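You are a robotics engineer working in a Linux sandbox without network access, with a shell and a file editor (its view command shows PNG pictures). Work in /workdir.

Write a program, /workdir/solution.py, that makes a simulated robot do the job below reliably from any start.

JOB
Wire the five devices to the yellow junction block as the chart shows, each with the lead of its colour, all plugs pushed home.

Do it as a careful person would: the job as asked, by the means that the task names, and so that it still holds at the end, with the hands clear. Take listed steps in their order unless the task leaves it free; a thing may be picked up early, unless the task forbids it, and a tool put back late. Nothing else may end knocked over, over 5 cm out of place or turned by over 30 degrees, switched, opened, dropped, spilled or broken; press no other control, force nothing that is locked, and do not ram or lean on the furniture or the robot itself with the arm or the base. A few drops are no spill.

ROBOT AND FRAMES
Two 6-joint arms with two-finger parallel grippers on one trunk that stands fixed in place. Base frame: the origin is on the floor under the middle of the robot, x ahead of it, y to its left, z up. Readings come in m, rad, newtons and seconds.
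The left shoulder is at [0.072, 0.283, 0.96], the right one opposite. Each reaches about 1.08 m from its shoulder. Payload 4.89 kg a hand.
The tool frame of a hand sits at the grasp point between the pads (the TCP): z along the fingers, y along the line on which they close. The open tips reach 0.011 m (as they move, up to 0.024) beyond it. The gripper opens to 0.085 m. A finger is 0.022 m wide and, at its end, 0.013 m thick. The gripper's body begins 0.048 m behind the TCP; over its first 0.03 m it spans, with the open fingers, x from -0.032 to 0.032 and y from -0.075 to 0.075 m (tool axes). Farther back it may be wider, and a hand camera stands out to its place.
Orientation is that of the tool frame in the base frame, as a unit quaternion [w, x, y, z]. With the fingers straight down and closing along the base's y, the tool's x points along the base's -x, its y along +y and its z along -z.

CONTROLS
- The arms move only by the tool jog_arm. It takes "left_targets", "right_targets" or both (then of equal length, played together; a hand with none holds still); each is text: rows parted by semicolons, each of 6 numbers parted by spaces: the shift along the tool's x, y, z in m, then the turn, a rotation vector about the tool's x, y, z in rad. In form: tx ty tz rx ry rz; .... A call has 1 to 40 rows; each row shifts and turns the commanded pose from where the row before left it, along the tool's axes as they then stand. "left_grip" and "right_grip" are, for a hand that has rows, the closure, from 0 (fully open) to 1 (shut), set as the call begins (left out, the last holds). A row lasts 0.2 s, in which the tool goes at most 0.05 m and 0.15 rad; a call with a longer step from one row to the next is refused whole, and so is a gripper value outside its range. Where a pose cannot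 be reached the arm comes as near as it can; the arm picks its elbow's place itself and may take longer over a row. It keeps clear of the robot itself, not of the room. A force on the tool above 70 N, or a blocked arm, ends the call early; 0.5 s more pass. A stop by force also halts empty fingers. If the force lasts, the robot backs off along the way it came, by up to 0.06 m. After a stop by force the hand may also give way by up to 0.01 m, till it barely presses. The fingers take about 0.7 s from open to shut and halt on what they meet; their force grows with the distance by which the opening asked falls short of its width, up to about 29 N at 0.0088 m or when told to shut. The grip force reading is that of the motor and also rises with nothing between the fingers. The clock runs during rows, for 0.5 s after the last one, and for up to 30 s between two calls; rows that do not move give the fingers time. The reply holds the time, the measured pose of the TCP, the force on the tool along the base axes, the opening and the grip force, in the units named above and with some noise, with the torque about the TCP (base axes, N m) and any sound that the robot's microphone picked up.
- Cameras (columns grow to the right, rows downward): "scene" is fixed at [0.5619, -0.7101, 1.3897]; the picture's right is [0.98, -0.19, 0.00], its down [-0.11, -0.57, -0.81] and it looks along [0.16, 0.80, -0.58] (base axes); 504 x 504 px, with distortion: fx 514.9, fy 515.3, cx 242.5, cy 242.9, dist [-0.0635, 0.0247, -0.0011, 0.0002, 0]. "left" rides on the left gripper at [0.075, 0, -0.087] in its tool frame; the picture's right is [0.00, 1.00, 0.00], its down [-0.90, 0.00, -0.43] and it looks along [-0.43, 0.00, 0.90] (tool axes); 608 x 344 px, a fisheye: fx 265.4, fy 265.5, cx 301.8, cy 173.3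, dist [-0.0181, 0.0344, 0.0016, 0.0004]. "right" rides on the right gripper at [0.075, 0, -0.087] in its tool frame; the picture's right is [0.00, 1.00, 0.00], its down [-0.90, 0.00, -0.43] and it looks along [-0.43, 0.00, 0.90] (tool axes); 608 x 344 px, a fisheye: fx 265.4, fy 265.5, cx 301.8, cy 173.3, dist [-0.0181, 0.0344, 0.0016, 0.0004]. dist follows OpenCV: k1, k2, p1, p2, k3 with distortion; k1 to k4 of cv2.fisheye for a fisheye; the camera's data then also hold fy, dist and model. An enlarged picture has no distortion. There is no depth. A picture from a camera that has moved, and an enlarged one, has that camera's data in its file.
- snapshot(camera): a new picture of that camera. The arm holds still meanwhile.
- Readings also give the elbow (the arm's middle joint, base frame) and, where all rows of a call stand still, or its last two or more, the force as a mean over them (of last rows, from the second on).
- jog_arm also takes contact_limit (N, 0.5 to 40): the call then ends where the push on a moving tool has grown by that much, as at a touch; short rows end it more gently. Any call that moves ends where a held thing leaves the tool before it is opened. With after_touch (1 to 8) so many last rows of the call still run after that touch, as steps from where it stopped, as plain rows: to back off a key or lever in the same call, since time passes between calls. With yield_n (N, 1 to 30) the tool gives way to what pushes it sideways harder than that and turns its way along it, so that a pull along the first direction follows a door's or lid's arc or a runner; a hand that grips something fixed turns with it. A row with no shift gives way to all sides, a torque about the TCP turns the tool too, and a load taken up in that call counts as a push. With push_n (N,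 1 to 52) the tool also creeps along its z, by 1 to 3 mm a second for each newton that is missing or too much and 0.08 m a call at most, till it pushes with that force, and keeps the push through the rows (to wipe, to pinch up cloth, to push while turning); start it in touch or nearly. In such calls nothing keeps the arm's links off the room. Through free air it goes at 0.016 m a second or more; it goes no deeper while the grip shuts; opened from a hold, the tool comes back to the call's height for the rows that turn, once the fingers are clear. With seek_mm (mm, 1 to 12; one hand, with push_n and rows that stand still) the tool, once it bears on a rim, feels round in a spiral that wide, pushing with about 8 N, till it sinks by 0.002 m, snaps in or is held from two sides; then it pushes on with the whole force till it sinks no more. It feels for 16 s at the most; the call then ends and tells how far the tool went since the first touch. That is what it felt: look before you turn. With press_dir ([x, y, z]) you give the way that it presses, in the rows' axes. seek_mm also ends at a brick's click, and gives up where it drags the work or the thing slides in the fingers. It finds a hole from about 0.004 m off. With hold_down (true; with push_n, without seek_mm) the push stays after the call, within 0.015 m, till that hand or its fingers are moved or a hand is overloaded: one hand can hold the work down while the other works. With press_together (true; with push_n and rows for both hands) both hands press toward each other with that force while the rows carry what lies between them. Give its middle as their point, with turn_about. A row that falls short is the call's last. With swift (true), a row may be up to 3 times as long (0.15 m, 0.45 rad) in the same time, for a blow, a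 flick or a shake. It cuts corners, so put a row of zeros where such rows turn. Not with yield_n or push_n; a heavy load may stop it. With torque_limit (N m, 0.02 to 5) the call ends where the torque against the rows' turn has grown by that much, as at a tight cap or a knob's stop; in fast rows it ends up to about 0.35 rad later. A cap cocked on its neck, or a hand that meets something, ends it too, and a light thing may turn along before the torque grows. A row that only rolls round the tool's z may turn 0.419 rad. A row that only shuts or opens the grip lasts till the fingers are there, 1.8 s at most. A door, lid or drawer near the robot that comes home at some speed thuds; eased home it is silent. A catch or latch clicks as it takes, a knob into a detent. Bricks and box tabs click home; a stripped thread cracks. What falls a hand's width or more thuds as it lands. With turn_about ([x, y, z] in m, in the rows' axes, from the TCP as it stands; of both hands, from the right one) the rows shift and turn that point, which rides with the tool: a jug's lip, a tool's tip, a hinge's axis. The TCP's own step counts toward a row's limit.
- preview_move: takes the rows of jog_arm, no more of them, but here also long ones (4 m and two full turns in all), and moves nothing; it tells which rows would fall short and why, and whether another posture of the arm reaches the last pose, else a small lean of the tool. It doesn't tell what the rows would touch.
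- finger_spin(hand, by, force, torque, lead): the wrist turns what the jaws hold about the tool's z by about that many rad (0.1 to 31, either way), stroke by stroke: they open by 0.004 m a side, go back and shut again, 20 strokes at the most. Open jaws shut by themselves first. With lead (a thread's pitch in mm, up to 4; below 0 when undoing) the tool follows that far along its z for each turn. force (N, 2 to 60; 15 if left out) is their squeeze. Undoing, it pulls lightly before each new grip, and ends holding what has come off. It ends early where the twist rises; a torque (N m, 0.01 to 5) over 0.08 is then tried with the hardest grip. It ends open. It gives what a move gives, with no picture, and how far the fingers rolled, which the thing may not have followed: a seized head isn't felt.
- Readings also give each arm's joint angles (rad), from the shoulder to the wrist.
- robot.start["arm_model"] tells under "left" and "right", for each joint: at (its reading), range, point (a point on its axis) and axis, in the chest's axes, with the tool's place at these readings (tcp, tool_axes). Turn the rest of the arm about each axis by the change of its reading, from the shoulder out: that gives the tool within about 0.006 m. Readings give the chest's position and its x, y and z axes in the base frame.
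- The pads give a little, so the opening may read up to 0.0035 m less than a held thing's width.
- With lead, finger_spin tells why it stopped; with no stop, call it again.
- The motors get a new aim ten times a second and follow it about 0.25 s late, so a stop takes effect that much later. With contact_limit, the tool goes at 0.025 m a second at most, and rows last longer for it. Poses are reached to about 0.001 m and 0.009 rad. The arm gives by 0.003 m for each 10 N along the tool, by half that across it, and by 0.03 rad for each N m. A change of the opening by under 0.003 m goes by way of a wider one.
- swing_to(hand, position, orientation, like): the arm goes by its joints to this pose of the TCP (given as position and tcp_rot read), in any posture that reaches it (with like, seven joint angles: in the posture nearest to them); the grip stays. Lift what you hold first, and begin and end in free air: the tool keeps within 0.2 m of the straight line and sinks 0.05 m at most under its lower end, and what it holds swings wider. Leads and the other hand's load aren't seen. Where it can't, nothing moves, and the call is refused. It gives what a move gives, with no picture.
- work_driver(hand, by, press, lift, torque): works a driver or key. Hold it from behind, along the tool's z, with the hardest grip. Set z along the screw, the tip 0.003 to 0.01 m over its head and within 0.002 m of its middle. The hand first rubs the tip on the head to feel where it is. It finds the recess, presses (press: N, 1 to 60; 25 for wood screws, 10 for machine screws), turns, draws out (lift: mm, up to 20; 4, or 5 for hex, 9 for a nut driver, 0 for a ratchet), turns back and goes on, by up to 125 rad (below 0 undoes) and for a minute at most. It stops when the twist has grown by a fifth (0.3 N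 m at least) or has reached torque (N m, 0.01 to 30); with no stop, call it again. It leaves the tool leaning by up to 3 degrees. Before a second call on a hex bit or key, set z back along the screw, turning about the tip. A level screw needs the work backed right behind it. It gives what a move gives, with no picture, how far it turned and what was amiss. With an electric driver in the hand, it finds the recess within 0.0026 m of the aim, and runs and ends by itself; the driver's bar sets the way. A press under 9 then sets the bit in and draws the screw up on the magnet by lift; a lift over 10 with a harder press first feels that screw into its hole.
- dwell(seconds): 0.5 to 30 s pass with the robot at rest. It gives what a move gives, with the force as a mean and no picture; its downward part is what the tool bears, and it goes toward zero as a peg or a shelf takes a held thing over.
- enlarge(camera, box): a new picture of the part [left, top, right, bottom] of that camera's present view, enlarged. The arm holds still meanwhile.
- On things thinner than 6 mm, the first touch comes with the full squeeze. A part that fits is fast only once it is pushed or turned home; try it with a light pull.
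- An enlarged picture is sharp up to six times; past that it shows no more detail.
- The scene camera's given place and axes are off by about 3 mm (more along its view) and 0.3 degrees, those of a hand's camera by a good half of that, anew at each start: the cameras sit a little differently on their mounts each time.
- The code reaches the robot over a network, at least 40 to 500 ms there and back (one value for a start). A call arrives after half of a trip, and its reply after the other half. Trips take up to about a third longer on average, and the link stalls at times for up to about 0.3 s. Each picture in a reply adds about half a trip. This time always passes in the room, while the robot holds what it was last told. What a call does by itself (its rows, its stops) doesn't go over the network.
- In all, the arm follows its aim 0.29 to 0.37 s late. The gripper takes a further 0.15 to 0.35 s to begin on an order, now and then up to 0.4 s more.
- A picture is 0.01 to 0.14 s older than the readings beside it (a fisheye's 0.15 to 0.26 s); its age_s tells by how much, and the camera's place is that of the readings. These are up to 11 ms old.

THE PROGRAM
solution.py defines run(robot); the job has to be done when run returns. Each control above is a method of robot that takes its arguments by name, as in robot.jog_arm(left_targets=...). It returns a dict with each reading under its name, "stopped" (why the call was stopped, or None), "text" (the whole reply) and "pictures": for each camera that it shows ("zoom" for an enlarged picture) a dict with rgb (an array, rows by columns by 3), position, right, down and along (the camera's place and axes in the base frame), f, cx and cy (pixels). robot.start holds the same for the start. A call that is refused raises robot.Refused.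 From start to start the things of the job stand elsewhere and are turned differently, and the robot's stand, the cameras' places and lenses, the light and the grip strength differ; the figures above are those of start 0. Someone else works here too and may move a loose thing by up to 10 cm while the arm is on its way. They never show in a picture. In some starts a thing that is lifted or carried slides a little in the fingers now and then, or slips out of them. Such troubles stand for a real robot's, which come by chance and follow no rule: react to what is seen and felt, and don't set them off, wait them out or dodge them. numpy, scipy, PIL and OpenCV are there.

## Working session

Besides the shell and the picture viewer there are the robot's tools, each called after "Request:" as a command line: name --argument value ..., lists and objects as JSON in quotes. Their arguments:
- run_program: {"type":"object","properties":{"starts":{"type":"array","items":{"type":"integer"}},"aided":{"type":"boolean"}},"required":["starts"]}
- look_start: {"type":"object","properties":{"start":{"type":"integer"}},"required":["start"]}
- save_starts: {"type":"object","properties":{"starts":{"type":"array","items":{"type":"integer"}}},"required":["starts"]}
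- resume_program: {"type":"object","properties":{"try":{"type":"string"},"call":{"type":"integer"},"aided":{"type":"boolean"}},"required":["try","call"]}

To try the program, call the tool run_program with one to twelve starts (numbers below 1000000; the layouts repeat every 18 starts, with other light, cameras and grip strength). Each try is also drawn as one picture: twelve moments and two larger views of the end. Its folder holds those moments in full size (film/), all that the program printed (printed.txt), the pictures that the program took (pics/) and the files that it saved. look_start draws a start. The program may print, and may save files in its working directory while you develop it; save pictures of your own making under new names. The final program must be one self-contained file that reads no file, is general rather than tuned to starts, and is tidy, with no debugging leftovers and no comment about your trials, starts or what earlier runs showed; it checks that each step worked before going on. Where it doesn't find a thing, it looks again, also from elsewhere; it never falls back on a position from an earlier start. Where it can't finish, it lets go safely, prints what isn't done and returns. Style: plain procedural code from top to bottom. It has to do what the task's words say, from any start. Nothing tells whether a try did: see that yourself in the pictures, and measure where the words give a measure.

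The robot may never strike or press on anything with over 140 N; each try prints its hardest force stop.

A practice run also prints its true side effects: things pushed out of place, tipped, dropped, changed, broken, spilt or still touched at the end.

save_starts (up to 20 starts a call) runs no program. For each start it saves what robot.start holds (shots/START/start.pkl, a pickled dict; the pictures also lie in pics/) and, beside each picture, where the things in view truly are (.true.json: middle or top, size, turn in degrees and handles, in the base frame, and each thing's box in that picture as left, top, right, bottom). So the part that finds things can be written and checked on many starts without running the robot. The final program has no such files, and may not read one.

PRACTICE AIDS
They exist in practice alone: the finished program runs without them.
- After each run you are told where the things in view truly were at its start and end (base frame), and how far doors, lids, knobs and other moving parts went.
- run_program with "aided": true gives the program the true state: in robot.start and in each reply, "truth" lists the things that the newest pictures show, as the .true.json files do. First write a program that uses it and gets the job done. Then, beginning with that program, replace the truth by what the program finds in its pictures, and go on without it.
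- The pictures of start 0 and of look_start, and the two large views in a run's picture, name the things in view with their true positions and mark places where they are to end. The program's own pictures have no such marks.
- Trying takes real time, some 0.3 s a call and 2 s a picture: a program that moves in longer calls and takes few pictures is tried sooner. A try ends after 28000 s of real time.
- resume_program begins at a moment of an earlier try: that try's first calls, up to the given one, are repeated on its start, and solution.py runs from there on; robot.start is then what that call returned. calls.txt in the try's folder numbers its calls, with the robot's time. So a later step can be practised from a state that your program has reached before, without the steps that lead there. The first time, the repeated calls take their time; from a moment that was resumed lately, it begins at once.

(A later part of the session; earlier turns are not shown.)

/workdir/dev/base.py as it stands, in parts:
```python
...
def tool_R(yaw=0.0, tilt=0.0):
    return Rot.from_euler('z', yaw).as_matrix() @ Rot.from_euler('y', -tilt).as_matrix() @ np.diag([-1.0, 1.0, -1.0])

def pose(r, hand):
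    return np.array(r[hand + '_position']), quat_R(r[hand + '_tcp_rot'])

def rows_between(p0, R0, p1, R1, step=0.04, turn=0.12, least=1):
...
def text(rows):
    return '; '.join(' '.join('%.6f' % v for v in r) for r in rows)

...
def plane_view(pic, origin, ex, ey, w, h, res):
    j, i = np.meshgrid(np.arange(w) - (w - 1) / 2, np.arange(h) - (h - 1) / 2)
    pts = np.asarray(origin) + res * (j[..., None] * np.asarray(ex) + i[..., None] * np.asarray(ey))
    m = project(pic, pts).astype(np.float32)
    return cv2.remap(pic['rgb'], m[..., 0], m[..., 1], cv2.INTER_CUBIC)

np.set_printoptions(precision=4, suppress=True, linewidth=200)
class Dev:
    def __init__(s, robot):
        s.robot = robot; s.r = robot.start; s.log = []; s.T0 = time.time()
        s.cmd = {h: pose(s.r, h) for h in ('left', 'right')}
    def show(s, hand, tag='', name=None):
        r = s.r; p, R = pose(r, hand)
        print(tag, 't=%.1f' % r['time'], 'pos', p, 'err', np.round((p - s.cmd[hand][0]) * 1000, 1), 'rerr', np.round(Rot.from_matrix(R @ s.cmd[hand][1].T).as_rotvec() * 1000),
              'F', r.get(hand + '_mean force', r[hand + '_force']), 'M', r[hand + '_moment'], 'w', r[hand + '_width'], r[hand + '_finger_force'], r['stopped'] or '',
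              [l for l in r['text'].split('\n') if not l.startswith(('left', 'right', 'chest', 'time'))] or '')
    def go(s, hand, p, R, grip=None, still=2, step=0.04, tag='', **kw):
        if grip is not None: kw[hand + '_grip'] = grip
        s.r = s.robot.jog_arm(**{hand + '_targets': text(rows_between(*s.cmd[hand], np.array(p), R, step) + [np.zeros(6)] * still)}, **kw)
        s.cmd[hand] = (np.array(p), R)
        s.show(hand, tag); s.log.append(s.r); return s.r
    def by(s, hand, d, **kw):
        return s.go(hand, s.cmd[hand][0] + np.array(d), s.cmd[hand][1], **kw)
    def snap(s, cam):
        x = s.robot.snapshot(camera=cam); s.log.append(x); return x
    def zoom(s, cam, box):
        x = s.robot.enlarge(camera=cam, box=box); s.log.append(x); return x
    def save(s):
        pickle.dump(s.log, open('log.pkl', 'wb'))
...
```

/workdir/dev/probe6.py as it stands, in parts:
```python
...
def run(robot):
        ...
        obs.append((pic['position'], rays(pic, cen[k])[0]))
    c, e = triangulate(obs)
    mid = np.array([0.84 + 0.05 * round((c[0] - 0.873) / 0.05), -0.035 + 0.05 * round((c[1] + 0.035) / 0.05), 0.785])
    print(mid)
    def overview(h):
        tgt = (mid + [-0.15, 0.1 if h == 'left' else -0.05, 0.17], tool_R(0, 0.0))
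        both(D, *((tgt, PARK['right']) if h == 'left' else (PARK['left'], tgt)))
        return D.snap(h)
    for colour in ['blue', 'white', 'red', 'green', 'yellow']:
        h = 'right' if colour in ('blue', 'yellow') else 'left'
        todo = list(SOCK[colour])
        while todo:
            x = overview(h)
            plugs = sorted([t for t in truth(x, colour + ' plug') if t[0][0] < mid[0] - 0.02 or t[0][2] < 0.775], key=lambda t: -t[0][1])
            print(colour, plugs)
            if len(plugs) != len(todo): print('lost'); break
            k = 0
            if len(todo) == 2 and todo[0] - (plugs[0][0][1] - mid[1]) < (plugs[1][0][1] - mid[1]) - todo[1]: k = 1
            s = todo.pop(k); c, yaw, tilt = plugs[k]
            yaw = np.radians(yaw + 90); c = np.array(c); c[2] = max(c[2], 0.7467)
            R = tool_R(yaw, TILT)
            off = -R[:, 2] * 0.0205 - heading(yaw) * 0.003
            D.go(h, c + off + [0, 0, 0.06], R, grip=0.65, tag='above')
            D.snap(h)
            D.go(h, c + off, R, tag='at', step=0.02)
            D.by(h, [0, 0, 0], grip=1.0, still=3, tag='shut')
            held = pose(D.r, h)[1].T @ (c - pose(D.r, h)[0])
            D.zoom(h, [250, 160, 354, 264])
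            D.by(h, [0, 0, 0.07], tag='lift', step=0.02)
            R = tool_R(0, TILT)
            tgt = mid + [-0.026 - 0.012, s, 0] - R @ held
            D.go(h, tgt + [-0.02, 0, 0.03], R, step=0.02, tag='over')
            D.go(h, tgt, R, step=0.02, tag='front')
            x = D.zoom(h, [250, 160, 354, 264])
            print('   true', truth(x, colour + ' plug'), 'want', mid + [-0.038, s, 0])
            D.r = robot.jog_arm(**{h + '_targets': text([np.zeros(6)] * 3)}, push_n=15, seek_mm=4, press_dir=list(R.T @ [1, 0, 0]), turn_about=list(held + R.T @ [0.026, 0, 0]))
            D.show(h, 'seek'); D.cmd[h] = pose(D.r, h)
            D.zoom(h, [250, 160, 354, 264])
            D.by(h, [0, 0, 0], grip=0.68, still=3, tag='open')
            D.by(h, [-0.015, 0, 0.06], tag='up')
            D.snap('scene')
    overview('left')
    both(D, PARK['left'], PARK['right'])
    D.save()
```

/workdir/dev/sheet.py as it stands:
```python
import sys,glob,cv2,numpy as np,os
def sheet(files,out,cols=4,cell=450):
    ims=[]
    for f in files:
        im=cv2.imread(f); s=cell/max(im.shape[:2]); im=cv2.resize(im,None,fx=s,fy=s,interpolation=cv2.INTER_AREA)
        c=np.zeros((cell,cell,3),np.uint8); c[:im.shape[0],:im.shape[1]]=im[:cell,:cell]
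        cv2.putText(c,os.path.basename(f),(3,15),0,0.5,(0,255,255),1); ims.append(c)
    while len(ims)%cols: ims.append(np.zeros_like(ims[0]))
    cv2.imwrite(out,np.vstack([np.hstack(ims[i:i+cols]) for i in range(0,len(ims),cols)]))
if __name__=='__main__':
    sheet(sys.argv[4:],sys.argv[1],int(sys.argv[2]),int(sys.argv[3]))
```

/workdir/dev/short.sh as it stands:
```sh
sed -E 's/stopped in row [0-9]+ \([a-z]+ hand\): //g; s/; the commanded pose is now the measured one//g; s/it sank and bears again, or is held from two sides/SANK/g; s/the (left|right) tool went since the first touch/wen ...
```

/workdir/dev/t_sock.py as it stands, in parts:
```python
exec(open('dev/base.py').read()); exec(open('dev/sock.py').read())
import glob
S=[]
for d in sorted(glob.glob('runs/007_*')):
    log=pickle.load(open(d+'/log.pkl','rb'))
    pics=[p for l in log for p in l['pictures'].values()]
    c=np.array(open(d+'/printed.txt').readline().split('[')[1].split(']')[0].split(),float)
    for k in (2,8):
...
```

View /workdir/pics/a.png

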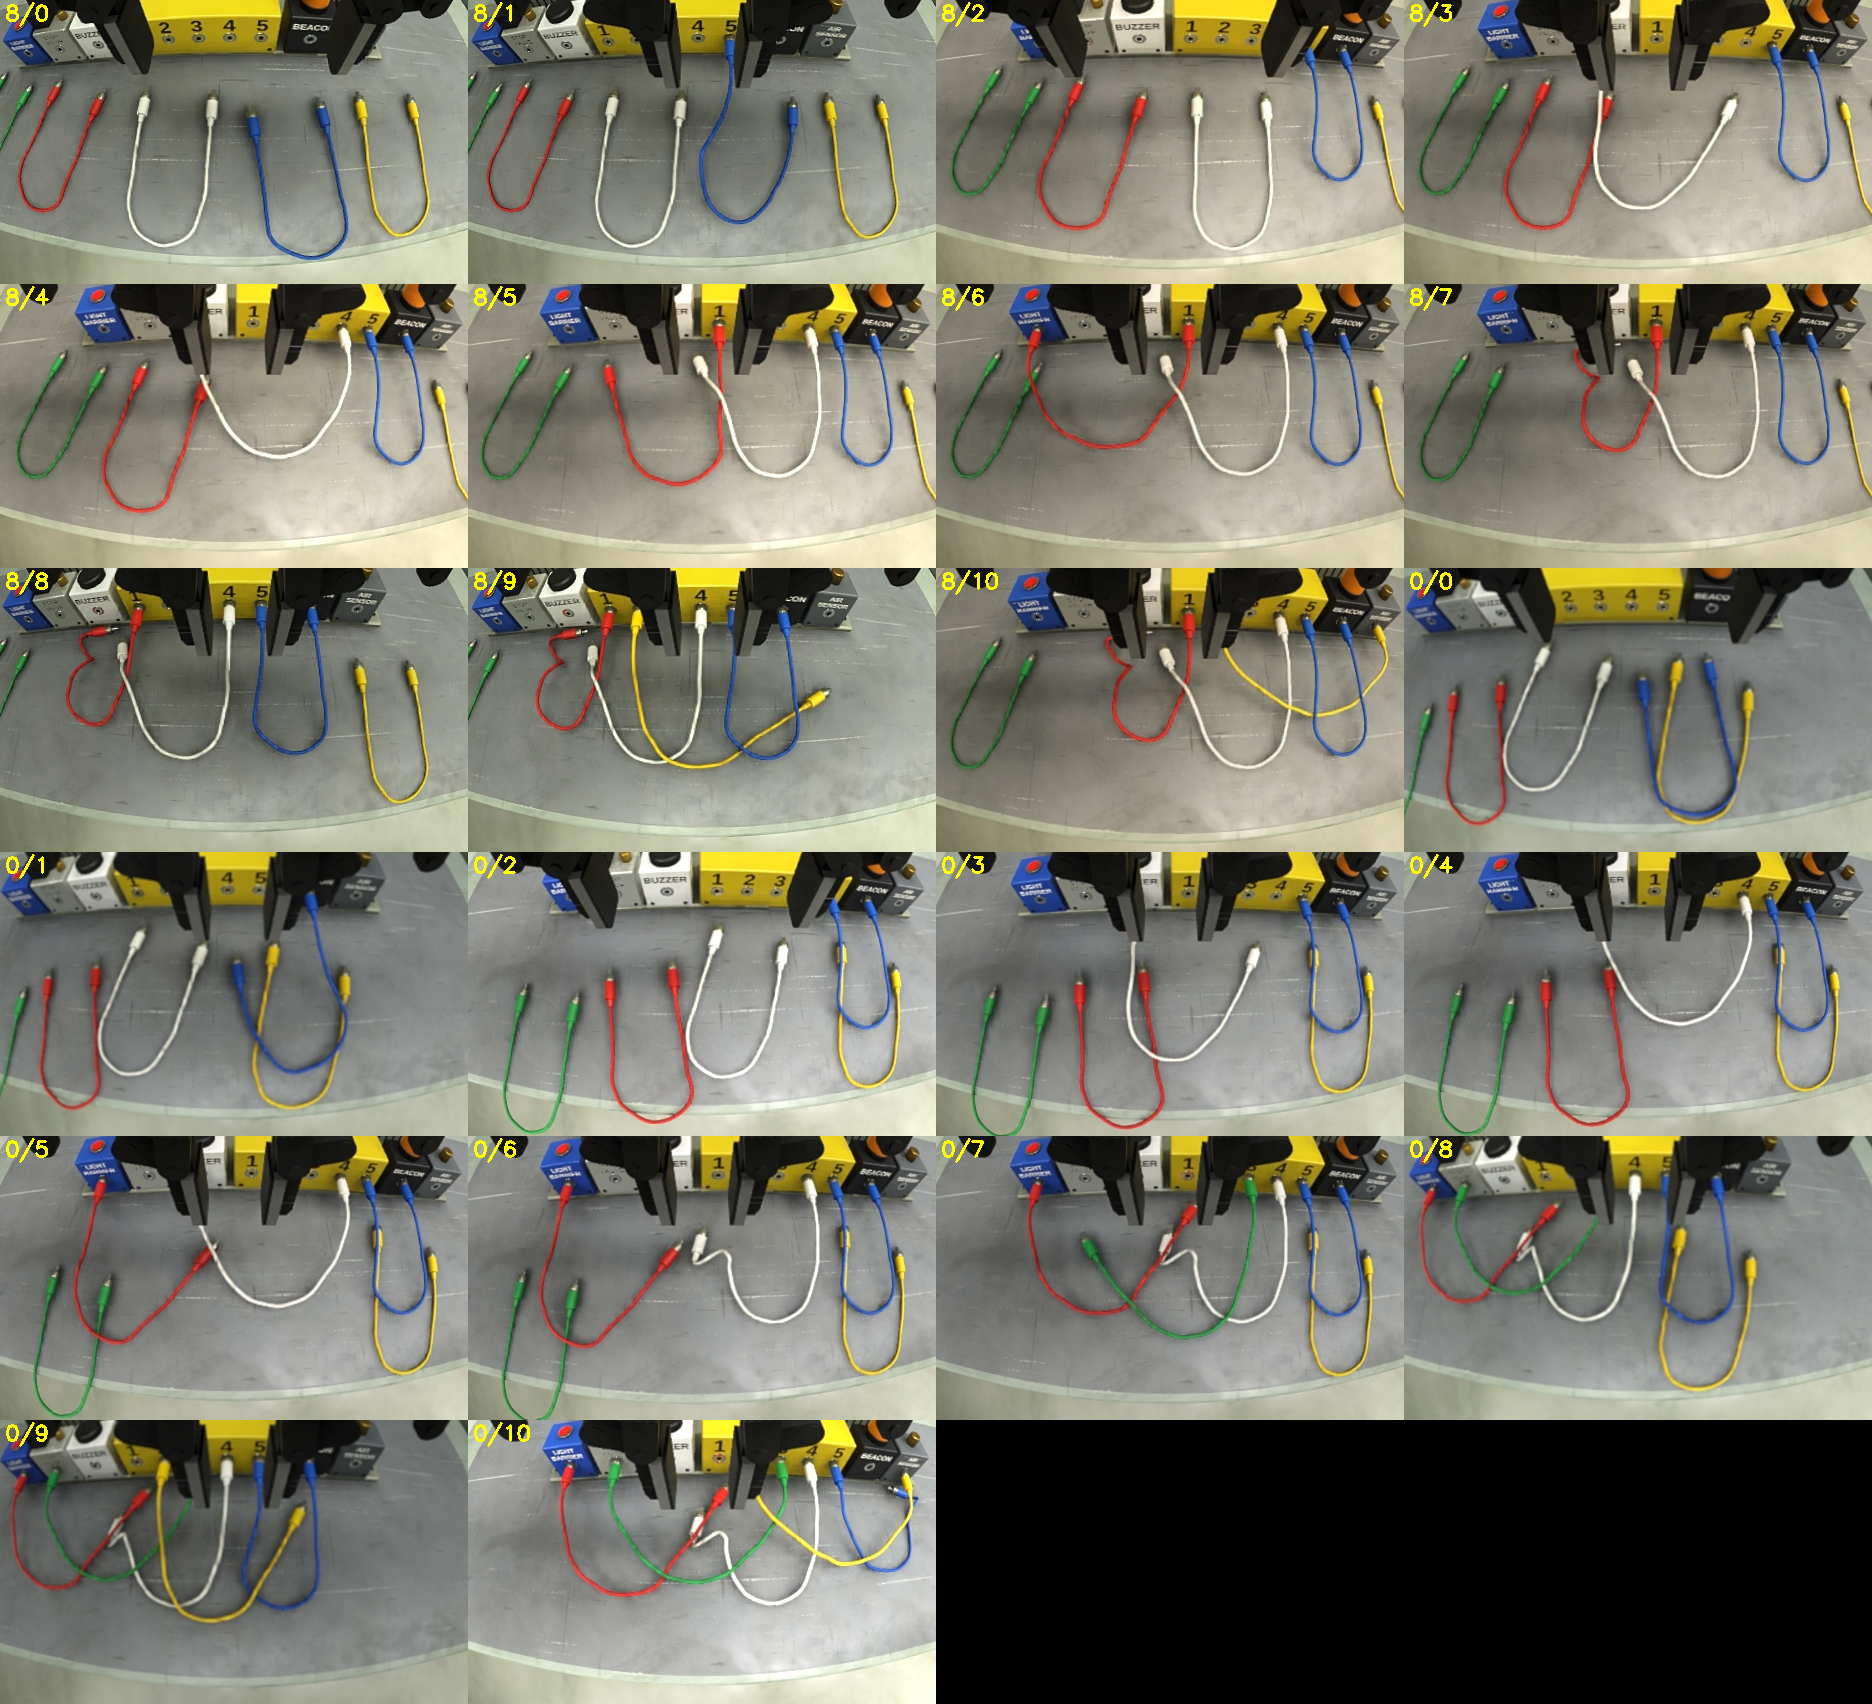

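```bash
cd /workdir; python3 - <<'EOF'
s=open('dev/probe6.py').read()
s=s.replace("for colour in ['blue', 'white', 'red', 'green', 'yellow']:","for colour in ['green', 'yellow']:")
s=s.replace("s = todo.pop(k); c, yaw, tilt = plugs[k]","""if len(todo) == 2: k = 1 if colour == 'green' else 0
            s = todo.pop(0 if colour == 'green' else -1); c, yaw, tilt = plugs[k]""")
s=s.replace("D.go(h, tgt + [-0.02, 0, 0.03], R, step=0.02, tag='over')","D.go(h, (D.cmd[h][0] + tgt + [-0.02, 0, 0.03]) / 2 + [0, 0, 0.03], R, step=0.02, tag='mid'); D.snap('scene'); D.go(h, tgt + [-0.02, 0, 0.03], R, step=0.02, tag='over')")
s=s.replace("            D.by(h, [0, 0, 0], grip=0.68","""            if colour == 'yellow' and not todo:
                D.snap('scene'); D.snap(h)
                for i in range(14):
                    D.by(h, [-0.0006, 0, 0], tag='pull')
                    if 'pop' in D.r['text']: break
                D.r = robot.jog_arm(**{h + '_targets': text([np.zeros(6)] * 3)}, push_n=15, seek_mm=4, press_dir=list(R.T @ [1, 0, 0]), turn_about=list(held + R.T @ [0.026, 0, 0]))
                D.show(h, 'seek'); D.cmd[h] = pose(D.r, h)
            D.by(h, [0, 0, 0], grip=0.68""")
s=s.replace("    overview('left')\n    both","    overview('left'); overview('right'); D.snap('scene')\n    both")
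open('dev/probe7.py','w').write(s)
b=open('dev/base.py').read()
b=b.replace("        print(tag, 't=%.1f'","        LOG(tag, 't=%.1f'").replace("class Dev:","def LOG(*a):\n    with open('log.txt', 'a') as f: print(*a, file=f)\nclass Dev:")
open('dev/base.py','w').write(b)
EOF
sed -i 's/print(colour, plugs)/LOG(colour, plugs)/; s/print(.   true./LOG("  true"/' dev/probe7.py
cat dev/base.py dev/sock.py dev/probe7.py > solution.py
```

```text
(no output)
```

Request:
run_program --starts '[8]' --aided true

```text
start 8: the program ran to its end; ended at 184 s after 98 calls; force stops 0; side effects: none; picture: runs/009_start8/film.png
truly, at the start (base frame, m): green lead middle [0.698, 0.388, 0.743]; green plug middle [0.812, 0.397, 0.746], turned -109.0 degrees; green plug middle [0.783, 0.311, 0.746], turned -109.0 degrees; red lead middle [0.675, 0.229, 0.743]; red plug middle [0.788, 0.245, 0.746], turned -105.0 degrees; red plug middle [0.765, 0.158, 0.746], turned -105.0 degrees; white lead middle [0.658, 0.048, 0.743]; white plug middle [0.765, 0.087, 0.746], turned -93.0 degrees; white plug middle [0.76, -0.003, 0.746], turned -93.0 degrees; blue lead middle [0.639, -0.112, 0.743]; blue plug middle [0.737, -0.053, 0.746], turned -83.0 degrees; blue plug middle [0.749, -0.143, 0.746], turned -83.0 degrees; yellow lead middle [0.652, -0.243, 0.743]; yellow plug middle [0.758, -0.2, 0.746], turned -91.0 degrees; yellow plug middle [0.757, -0.29, 0.746], turned -91.0 degrees
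truly, at the end (base frame, m): green lead middle [0.742, 0.122, 0.771]; green plug middle [0.824, 0.015, 0.785], turned -91.0 degrees; green plug middle [0.824, 0.23, 0.785], turned -89.0 degrees; red lead middle [0.675, 0.229, 0.743]; red plug middle [0.788, 0.245, 0.746], turned -105.0 degrees; red plug middle [0.765, 0.158, 0.746], turned -105.0 degrees; white lead middle [0.658, 0.048, 0.743]; white plug middle [0.765, 0.087, 0.746], turned -93.0 degrees; white plug middle [0.76, -0.003, 0.746], turned -93.0 degrees; blue lead middle [0.639, -0.112, 0.743]; blue plug middle [0.737, -0.053, 0.746], turned -83.0 degrees; blue plug middle [0.749, -0.143, 0.746], turned -83.0 degrees; yellow lead middle [0.749, -0.071, 0.774]; yellow plug middle [0.824, -0.2, 0.785], turned -90.0 degrees; yellow plug middle [0.823, 0.055, 0.786], turned -89.0 degrees
[0.84  0.015 0.785]
```

```bash
cd /workdir; sh dev/short.sh runs/009_start8/log.txt | grep -vE "^(above|at|shut|lift|open|up)" | cut -c1-170; python3 dev/sheet.py pics/a.png 4 450 $(ls runs/009_start8/pics/*scene.png | tail -n +2) $(ls runs/009_start8/pics/*left.png | tail -n 1) $(ls runs/009_start8/pics/*right.png | tail -n 1)
```

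```text
green [([0.812, 0.397, 0.746], -109.0, 90), ([0.783, 0.311, 0.746], -109.0, 90)]
mid t=19.0 pos [0.7714 0.276 0.8668] err [-2.3 3. 1.3] F [-0.26, 0.2, 0.07] w 0.0128 38.1 
over t=21.5 pos [0.7705 0.2341 0.8355] err [-1.5 1.7 1.1] F [0.05, 0.01, -0.32] w 0.0128 37.9 
front t=23.2 pos [0.7914 0.233 0.805 ] err [-0.6 0.6 0.6] F [0.58, 0.09, -0.32] w 0.0128 37.7 
 true [([0.814, 0.394, 0.746], -73.0, 90), ([0.801, 0.234, 0.785], -91.0, 91)] want [0.802 0.23 0.785]
seek t=32.5 pos [0.8146 0.2307 0.8065] err [22.6 -1.7 2.1] F [-6.1, -0.16, 0.22] w 0.0128 37.6 SANK ['went: [0.0093, -0.0042, 0.0008]', 'heard: snap', 'SANK']
green [([0.814, 0.393, 0.746], -71.0, 90)]
mid t=54.4 pos [0.7922 0.203 0.8661] err [2.3 0.3 0.7] F [0.03, -0.29, 0.1] w 0.0128 38.1 
over t=58.2 pos [0.7751 0.0148 0.8344] err [ 1.6 -0.2 0.1] F [0.09, -0.18, -0.17] w 0.0128 37.7 
front t=59.9 pos [0.7916 0.0135 0.8037] err [-1.9 -1.5 -0.6] F [0.04, 0.36, -0.13] w 0.0128 37.7 
 true [([0.801, 0.014, 0.784], -90.0, 90), ([0.824, 0.23, 0.785], -89.0, 90)] want [0.802 0.015 0.785]
seek t=67.7 pos [0.8164 0.0158 0.8043] err [22.9 0.8 0. ] F [-5.54, 1.83, 0.8] w 0.0128 38.0 SANK ['went: [0.0069, 0.0002, 0.0003]', 'heard: snap', 'SANK']
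yellow [([0.758, -0.2, 0.746], -91.0, 90), ([0.757, -0.29, 0.746], -91.0, 90)]
mid t=89.2 pos [ 0.7594 -0.2012 0.8634] err [-2. -0.2 -2.4] F [-0.27, 0.16, 0.12] w 0.0127 37.6 
over t=91.5 pos [ 0.7725 -0.204 0.8346] err [-0.3 -1.9 -0.5] F [0.17, 0.18, -0.56] w 0.0127 38.1 
front t=93.2 pos [ 0.7911 -0.2026 0.8039] err [-1.7 -0.5 -1.2] F [0.45, 0.05, -0.25] w 0.0127 37.7 
 true [([0.801, -0.203, 0.784], -90.0, 90), ([0.759, -0.29, 0.746], -100.0, 90)] want [ 0.802 -0.2 0.785]
seek t=99.2 pos [ 0.814 -0.1992 0.8051] err [21.2 2.9 0. ] F [-5.05, 0.54, 0.84] w 0.0127 37.8 SANK ['went: [0.0092, 0.0034, 0.0011]', 'heard: snap', 'SANK']
yellow [([0.761, -0.292, 0.747], -105.0, 90)]
mid t=121.0 pos [ 0.7639 -0.1164 0.8658] err [1.1 2. 0.1] F [0.04, 0.05, -0.01] w 0.0133 38.4 
over t=124.6 pos [0.7723 0.0521 0.8359] err [-0.1 -1.1 1.3] F [0.3, 0.06, -0.17] w 0.0133 37.6 
front t=126.3 pos [0.793 0.0505 0.8039] err [ 0.6 -2.7 -0.7] F [0.52, 0.05, -0.39] w 0.0133 38.1 
 true [([0.824, -0.2, 0.785], -90.0, 90), ([0.802, 0.051, 0.784], -90.0, 90)] want [0.802 0.055 0.785]
seek t=134.2 pos [0.816 0.0557 0.8066] err [23.6 2.5 2. ] F [-6.29, 0.51, 0.76] w 0.013 38.1 SANK ['went: [0.0092, 0.0036, 0.0014]', 'heard: snap', 'SANK']
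pull t=137.4 pos [0.816 0.0558 0.8066] err [0.6 0.1 0. ] F [-0.29, 0.07, -0.18] w 0.013 37.9 
pull t=138.9 pos [0.8159 0.0557 0.8065] err [ 1.1 0. -0.1] F [2.76, 1.04, 1.32] w 0.013 37.5 
pull t=140.5 pos [0.8159 0.0557 0.8065] err [ 1.7 0. -0.1] F [2.46, 0.8, 1.12] w 0.013 38.2 
pull t=142.0 pos [0.8158 0.0558 0.8064] err [ 2.2 0.1 -0.2] F [5.65, 0.38, 0.46] w 0.013 38.3 
pull t=143.6 pos [0.8156 0.0557 0.8063] err [ 2.6 0. -0.3] F [8.35, 1.05, 0.47] w 0.013 37.9 
pull t=145.1 pos [0.8156 0.0557 0.8063] err [ 3.2 0. -0.3] F [9.07, 1.17, 0.28] w 0.013 38.1 
pull t=146.7 pos [0.8161 0.055 0.8058] err [ 4.3 -0.7 -0.8] F [8.74, 1.79, -0.91] w 0.013 38.0 
pull t=148.2 pos [0.8158 0.055 0.8058] err [ 4.6 -0.7 -0.8] F [9.08, 1.49, -1.4] w 0.013 37.8 
pull t=149.7 pos [0.8135 0.0555 0.8061] err [ 2.9 -0.2 -0.5] F [9.0, 1.88, -0.5] w 0.013 37.3 
pull t=151.3 pos [0.8133 0.0555 0.806 ] err [ 3.3 -0.2 -0.6] F [9.3, 1.61, -0.24] w 0.013 37.4 
pull t=152.8 pos [0.8112 0.055 0.8067] err [ 1.8 -0.7 0.1] F [9.24, 1.92, -0.44] w 0.013 38.0 
pull t=154.4 pos [0.8088 0.0546 0.8066] err [ 0. -1.1 0. ] F [4.35, -0.88, 0.2] w 0.013 38.2 
pull t=155.9 pos [0.8087 0.0544 0.8066] err [ 0.5 -1.3 0. ] F [2.96, 0.53, 0.34] w 0.013 38.0 
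pull t=157.5 pos [0.8076 0.0542 0.8066] err [ 0. -1.5 0. ] F [0.03, 1.12, 2.38] w 0.013 37.4 ['heard: pop']
seek t=165.7 pos [0.8158 0.0555 0.8063] err [ 8.2 -0.2 -0.3] F [-7.55, 1.39, 2.54] w 0.013 37.9 SANK ['went: [0.0067, 0.0008, 0.0005]', 'heard: snap', 'SANK']
```

View /workdir/pics/a.png

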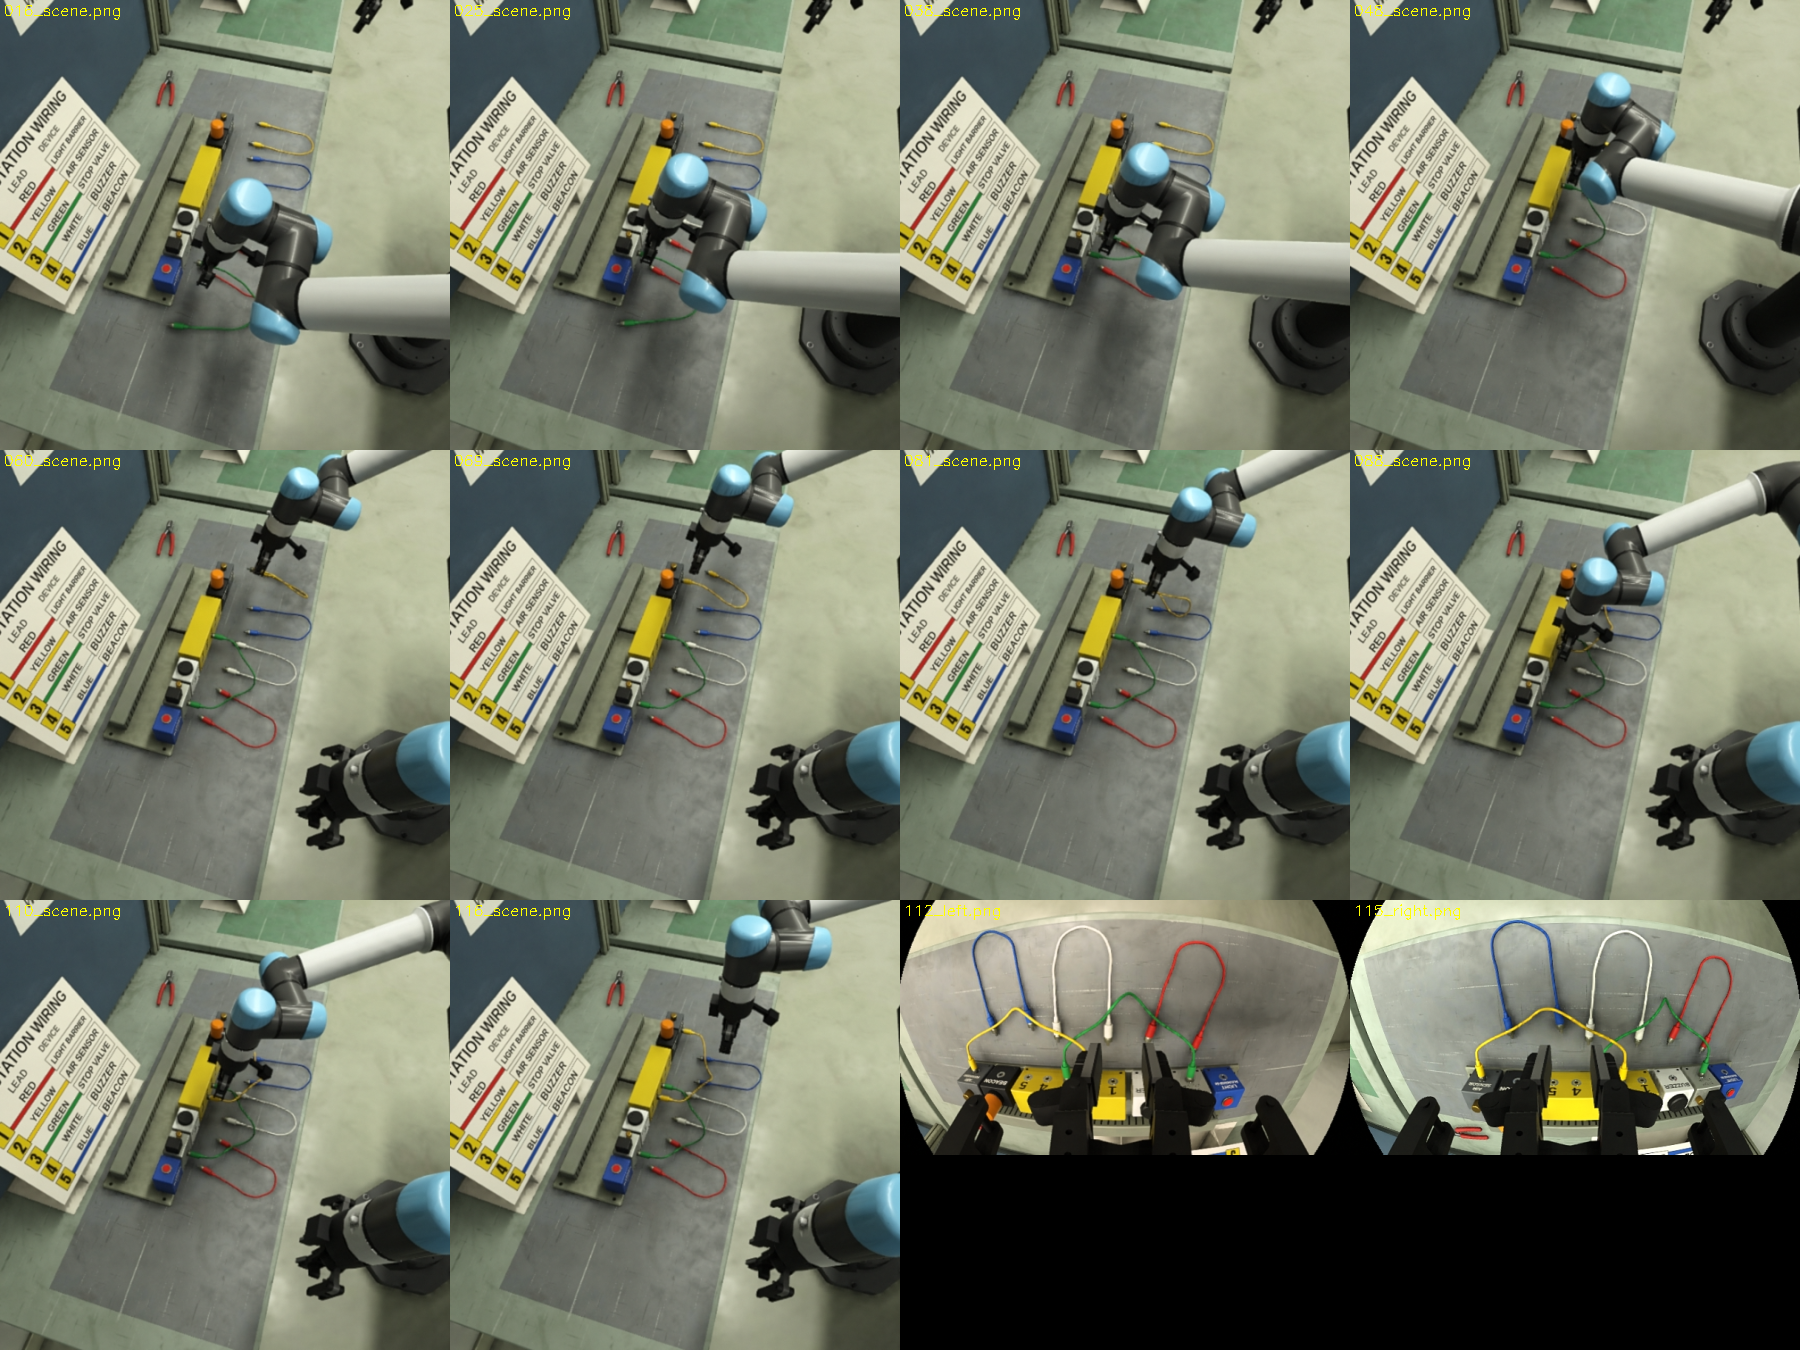

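```bash
cd /workdir; python3 -c "
import pickle,numpy as np,cv2
ims=[]
for s,ks in ((8,(1,6,7,10,13,22)),(0,(4,6,7,10,13,28))):
    log=pickle.load(open(f'runs/008_start{s}/log.pkl','rb'))
    z=[l['pictures']['zoom']['rgb'] for l in log if 'zoom' in l['pictures']]
    ims.append(np.hstack([z[k][:,150:450,::-1] for k in ks]))
cv2.imwrite('pics/a.png',np.vstack(ims))
"
```

```text
(no output)
```

View /workdir/pics/a.png

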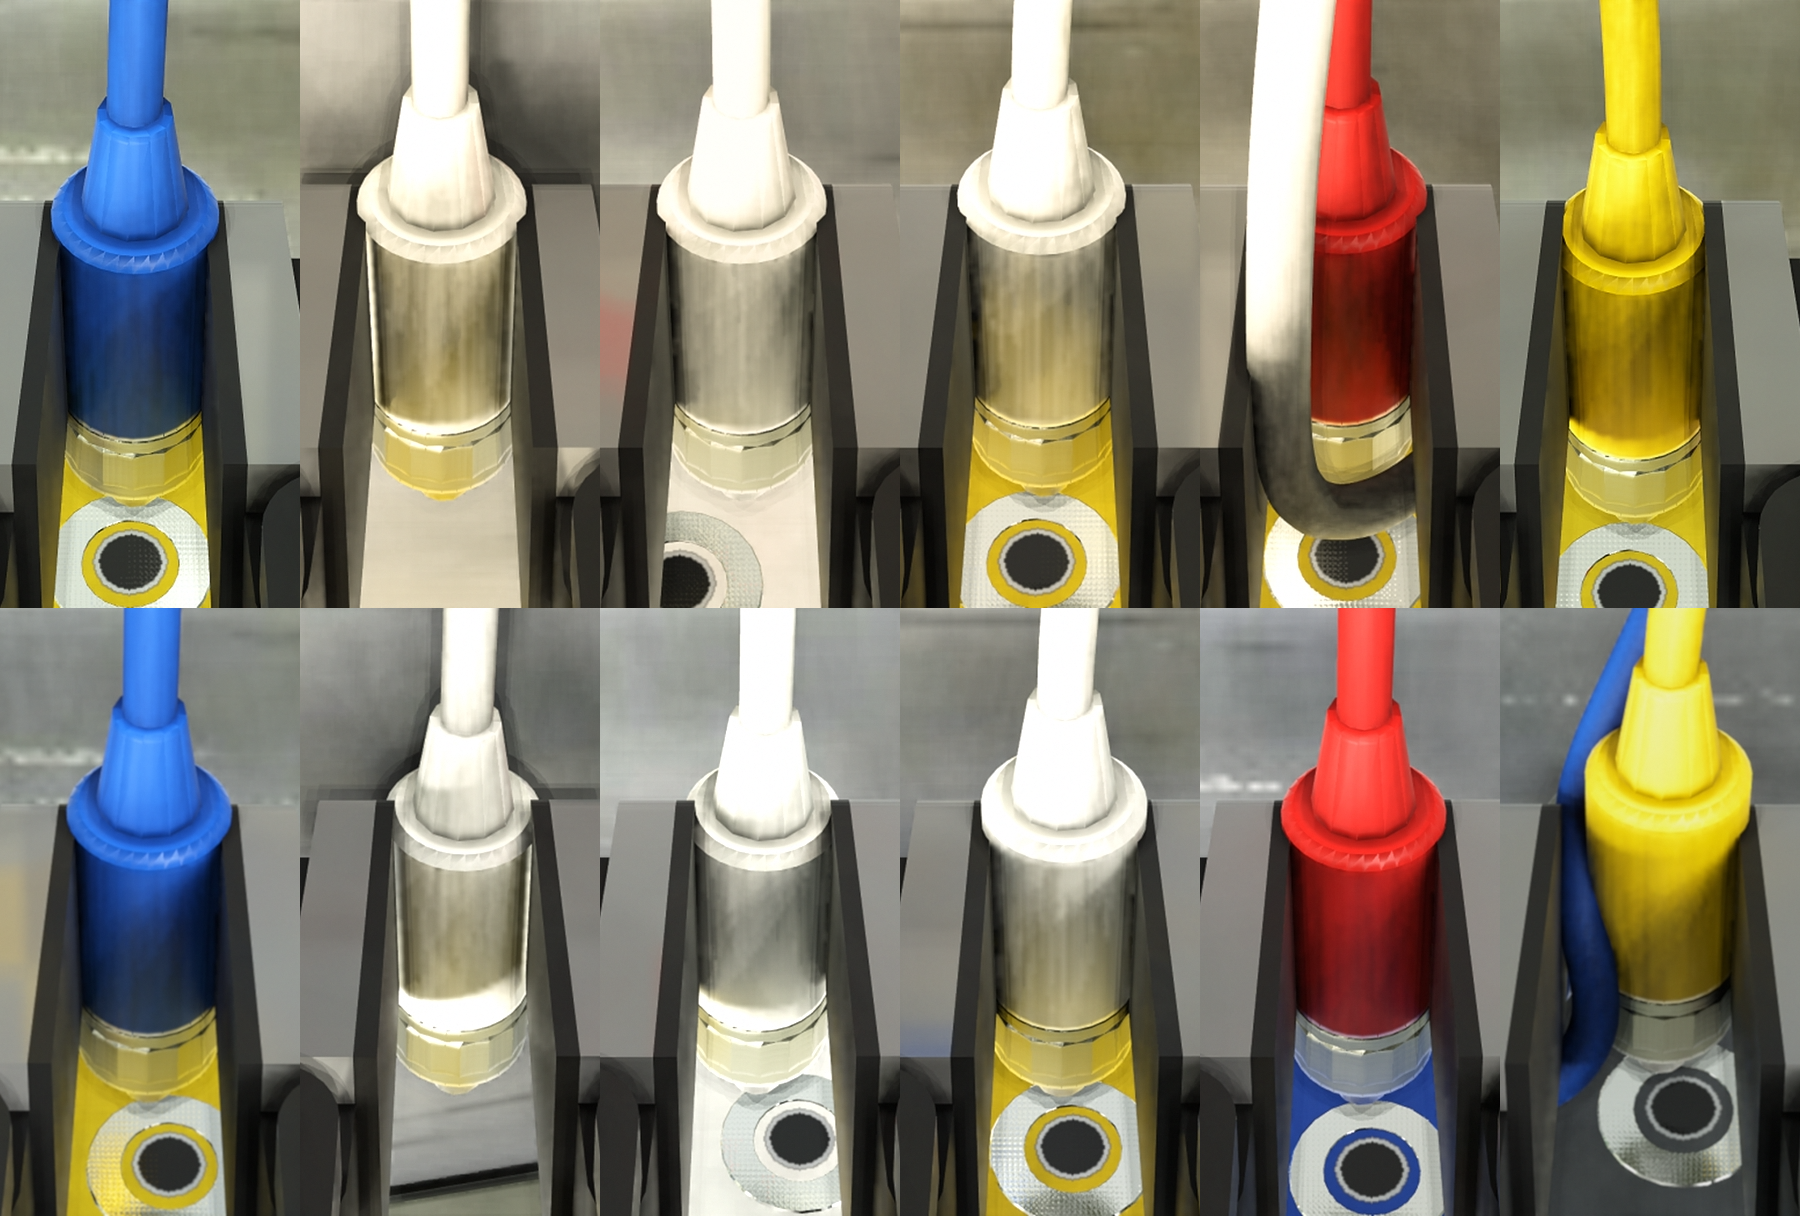

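```bash
cd /workdir; cat > dev/t_top.py <<'EOF'
exec(open('dev/base.py').read())
import glob
ims=[]
for d in sorted(glob.glob('runs/007_*')):
    log=pickle.load(open(d+'/log.pkl','rb'))
    pics=[p for l in log for p in l['pictures'].values()]
    c=np.array(open(d+'/printed.txt').readline().split('[')[1].split(']')[0].split(),float)
    mid = np.array([0.84 + 0.05 * round((c[0] - 0.873) / 0.05), -0.035 + 0.05 * round((c[1] + 0.035) / 0.05), 0.74])
    a=plane_view(pics[6],mid+[-0.1,0.35,0],[0,-1,0],[-1,0,0],300,200,0.002)
    b=plane_view(pics[12],mid+[-0.1,-0.25,0],[0,-1,0],[-1,0,0],300,200,0.002)
    im=np.hstack([a,b])[:,:,::-1].copy()
    for s in np.arange(-0.5,0.61,0.1): cv2.line(im,(int((0.65-s)/0.002),0),(int((0.65-s)/0.002),200),(0,0,255) if abs(s)<0.01 else (0,255,255),1)
    for u in (0,-0.1,-0.2): cv2.line(im,(0,int((0.1-u)/0.002)),(600,int((0.1-u)/0.002)),(0,255,255),1)
    cv2.putText(im,d[-2:],(3,15),0,0.6,(0,0,255),2); ims.append(im)
cv2.imwrite('pics/a.png',np.vstack([np.hstack(ims[i:i+3]) for i in range(0,12,3)]))
EOF
python3 dev/t_top.py
cat > dev/probe8.py <<'EOF'
def run(robot):
    pickle.dump(robot.start['arm_model'], open('arm.pkl', 'wb'))
    D = Dev(robot)
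    for h, sg in (('left', 1), ('right', -1)):
        for z, tilt, yaw in ((0.767, 0.25, 0), (0.805, 0.25, 0), (0.87, 0.25, 0), (0.95, 0.25, 0), (0.805, 0.4, 0), (0.767, 0.25, 0.9), (0.767, 0.25, -0.9)):
            out = []
            for x in (0.75, 0.865):
                lo, hi = -0.6, 0.3
                for i in range(6):
                    y = (lo + hi) / 2
                    r = robot.preview_move(**{h + '_targets': text(rows_between(*D.cmd[h], np.array([x, sg * y, z]), tool_R(yaw, tilt), 0.1, 0.4))})
                    LOG(r)
                    if 'short' in r['text'] and 'none' not in r['text'].lower() and 'no row' not in r['text'].lower(): lo = y
                    else: hi = y
                out.append(sg * hi)
            print(h, z, tilt, yaw, np.round(out, 3))
EOF
cat dev/base.py dev/probe8.py > solution.py
```

```text
(no output)
```

View /workdir/pics/a.png

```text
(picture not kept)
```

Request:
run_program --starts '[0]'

```text
start 0: the program ran to its end; ended at 54 s after 168 calls; force stops 0; side effects: none; picture: runs/010_start0/film.png
truly, at the start (base frame, m): green lead middle [0.589, 0.283, 0.743]; green plug middle [0.698, 0.318, 0.746], turned -95.0 degrees; green plug middle [0.69, 0.228, 0.746], turned -95.0 degrees; red lead middle [0.625, 0.125, 0.743]; red plug middle [0.721, 0.181, 0.746], turned -82.0 degrees; red plug middle [0.737, 0.101, 0.746], turned -82.0 degrees; white lead middle [0.679, 0.032, 0.743]; white plug middle [0.792, 0.046, 0.746], turned -107.0 degrees; white plug middle [0.768, -0.041, 0.746], turned -105.0 degrees; blue lead middle [0.653, -0.147, 0.745]; blue plug middle [0.745, -0.09, 0.746], turned -85.0 degrees; blue plug middle [0.77, -0.176, 0.746], turned -84.0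 degrees; yellow lead middle [0.647, -0.153, 0.743]; yellow plug middle [0.769, -0.133, 0.746], turned -103.0 degrees; yellow plug middle [0.728, -0.223, 0.746], turned -100.0 degrees
truly, at the end (base frame, m): green lead middle [0.589, 0.283, 0.743]; green plug middle [0.698, 0.318, 0.746], turned -95.0 degrees; green plug middle [0.69, 0.228, 0.746], turned -95.0 degrees; red lead middle [0.625, 0.125, 0.743]; red plug middle [0.721, 0.181, 0.746], turned -82.0 degrees; red plug middle [0.737, 0.101, 0.746], turned -82.0 degrees; white lead middle [0.679, 0.032, 0.743]; white plug middle [0.792, 0.046, 0.746], turned -107.0 degrees; white plug middle [0.768, -0.041, 0.746], turned -105.0 degrees; blue lead middle [0.653, -0.147, 0.745]; blue plug middle [0.745, -0.09, 0.746], turned -85.0 degrees; blue plug middle [0.77, -0.176, 0.746], turned -84.0 degrees; yellow lead middle [0.647, -0.153, 0.743]; yellow plug middle [0.769, -0.133, 0.746], turned -103.0 degrees; yellow plug middle [0.728, -0.223, 0.746], turned -100.0 degrees
left 0.767 0.25 0 [-0.248 -0.122]
left 0.805 0.25 0 [-0.192 -0.122]
left 0.87 0.25 0 [-0.15  -0.108]
left 0.95 0.25 0 [-0.15 -0.08]
left 0.805 0.4 0 [-0.206 -0.164]
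left 0.767 0.25 0.9 [-0.192 -0.052]
left 0.767 0.25 -0.9 [-0.277 -0.136]
right 0.767 0.25 0 [0.22  0.122]
right 0.805 0.25 0 [0.234 0.122]
right 0.87 0.25 0 [0.234 0.108]
right 0.95 0.25 0 [0.22 0.08]
right 0.805 0.4 0 [0.206 0.164]
right 0.767 0.25 0.9 [0.277 0.136]
right 0.767 0.25 -0.9 [0.192 0.052]
```

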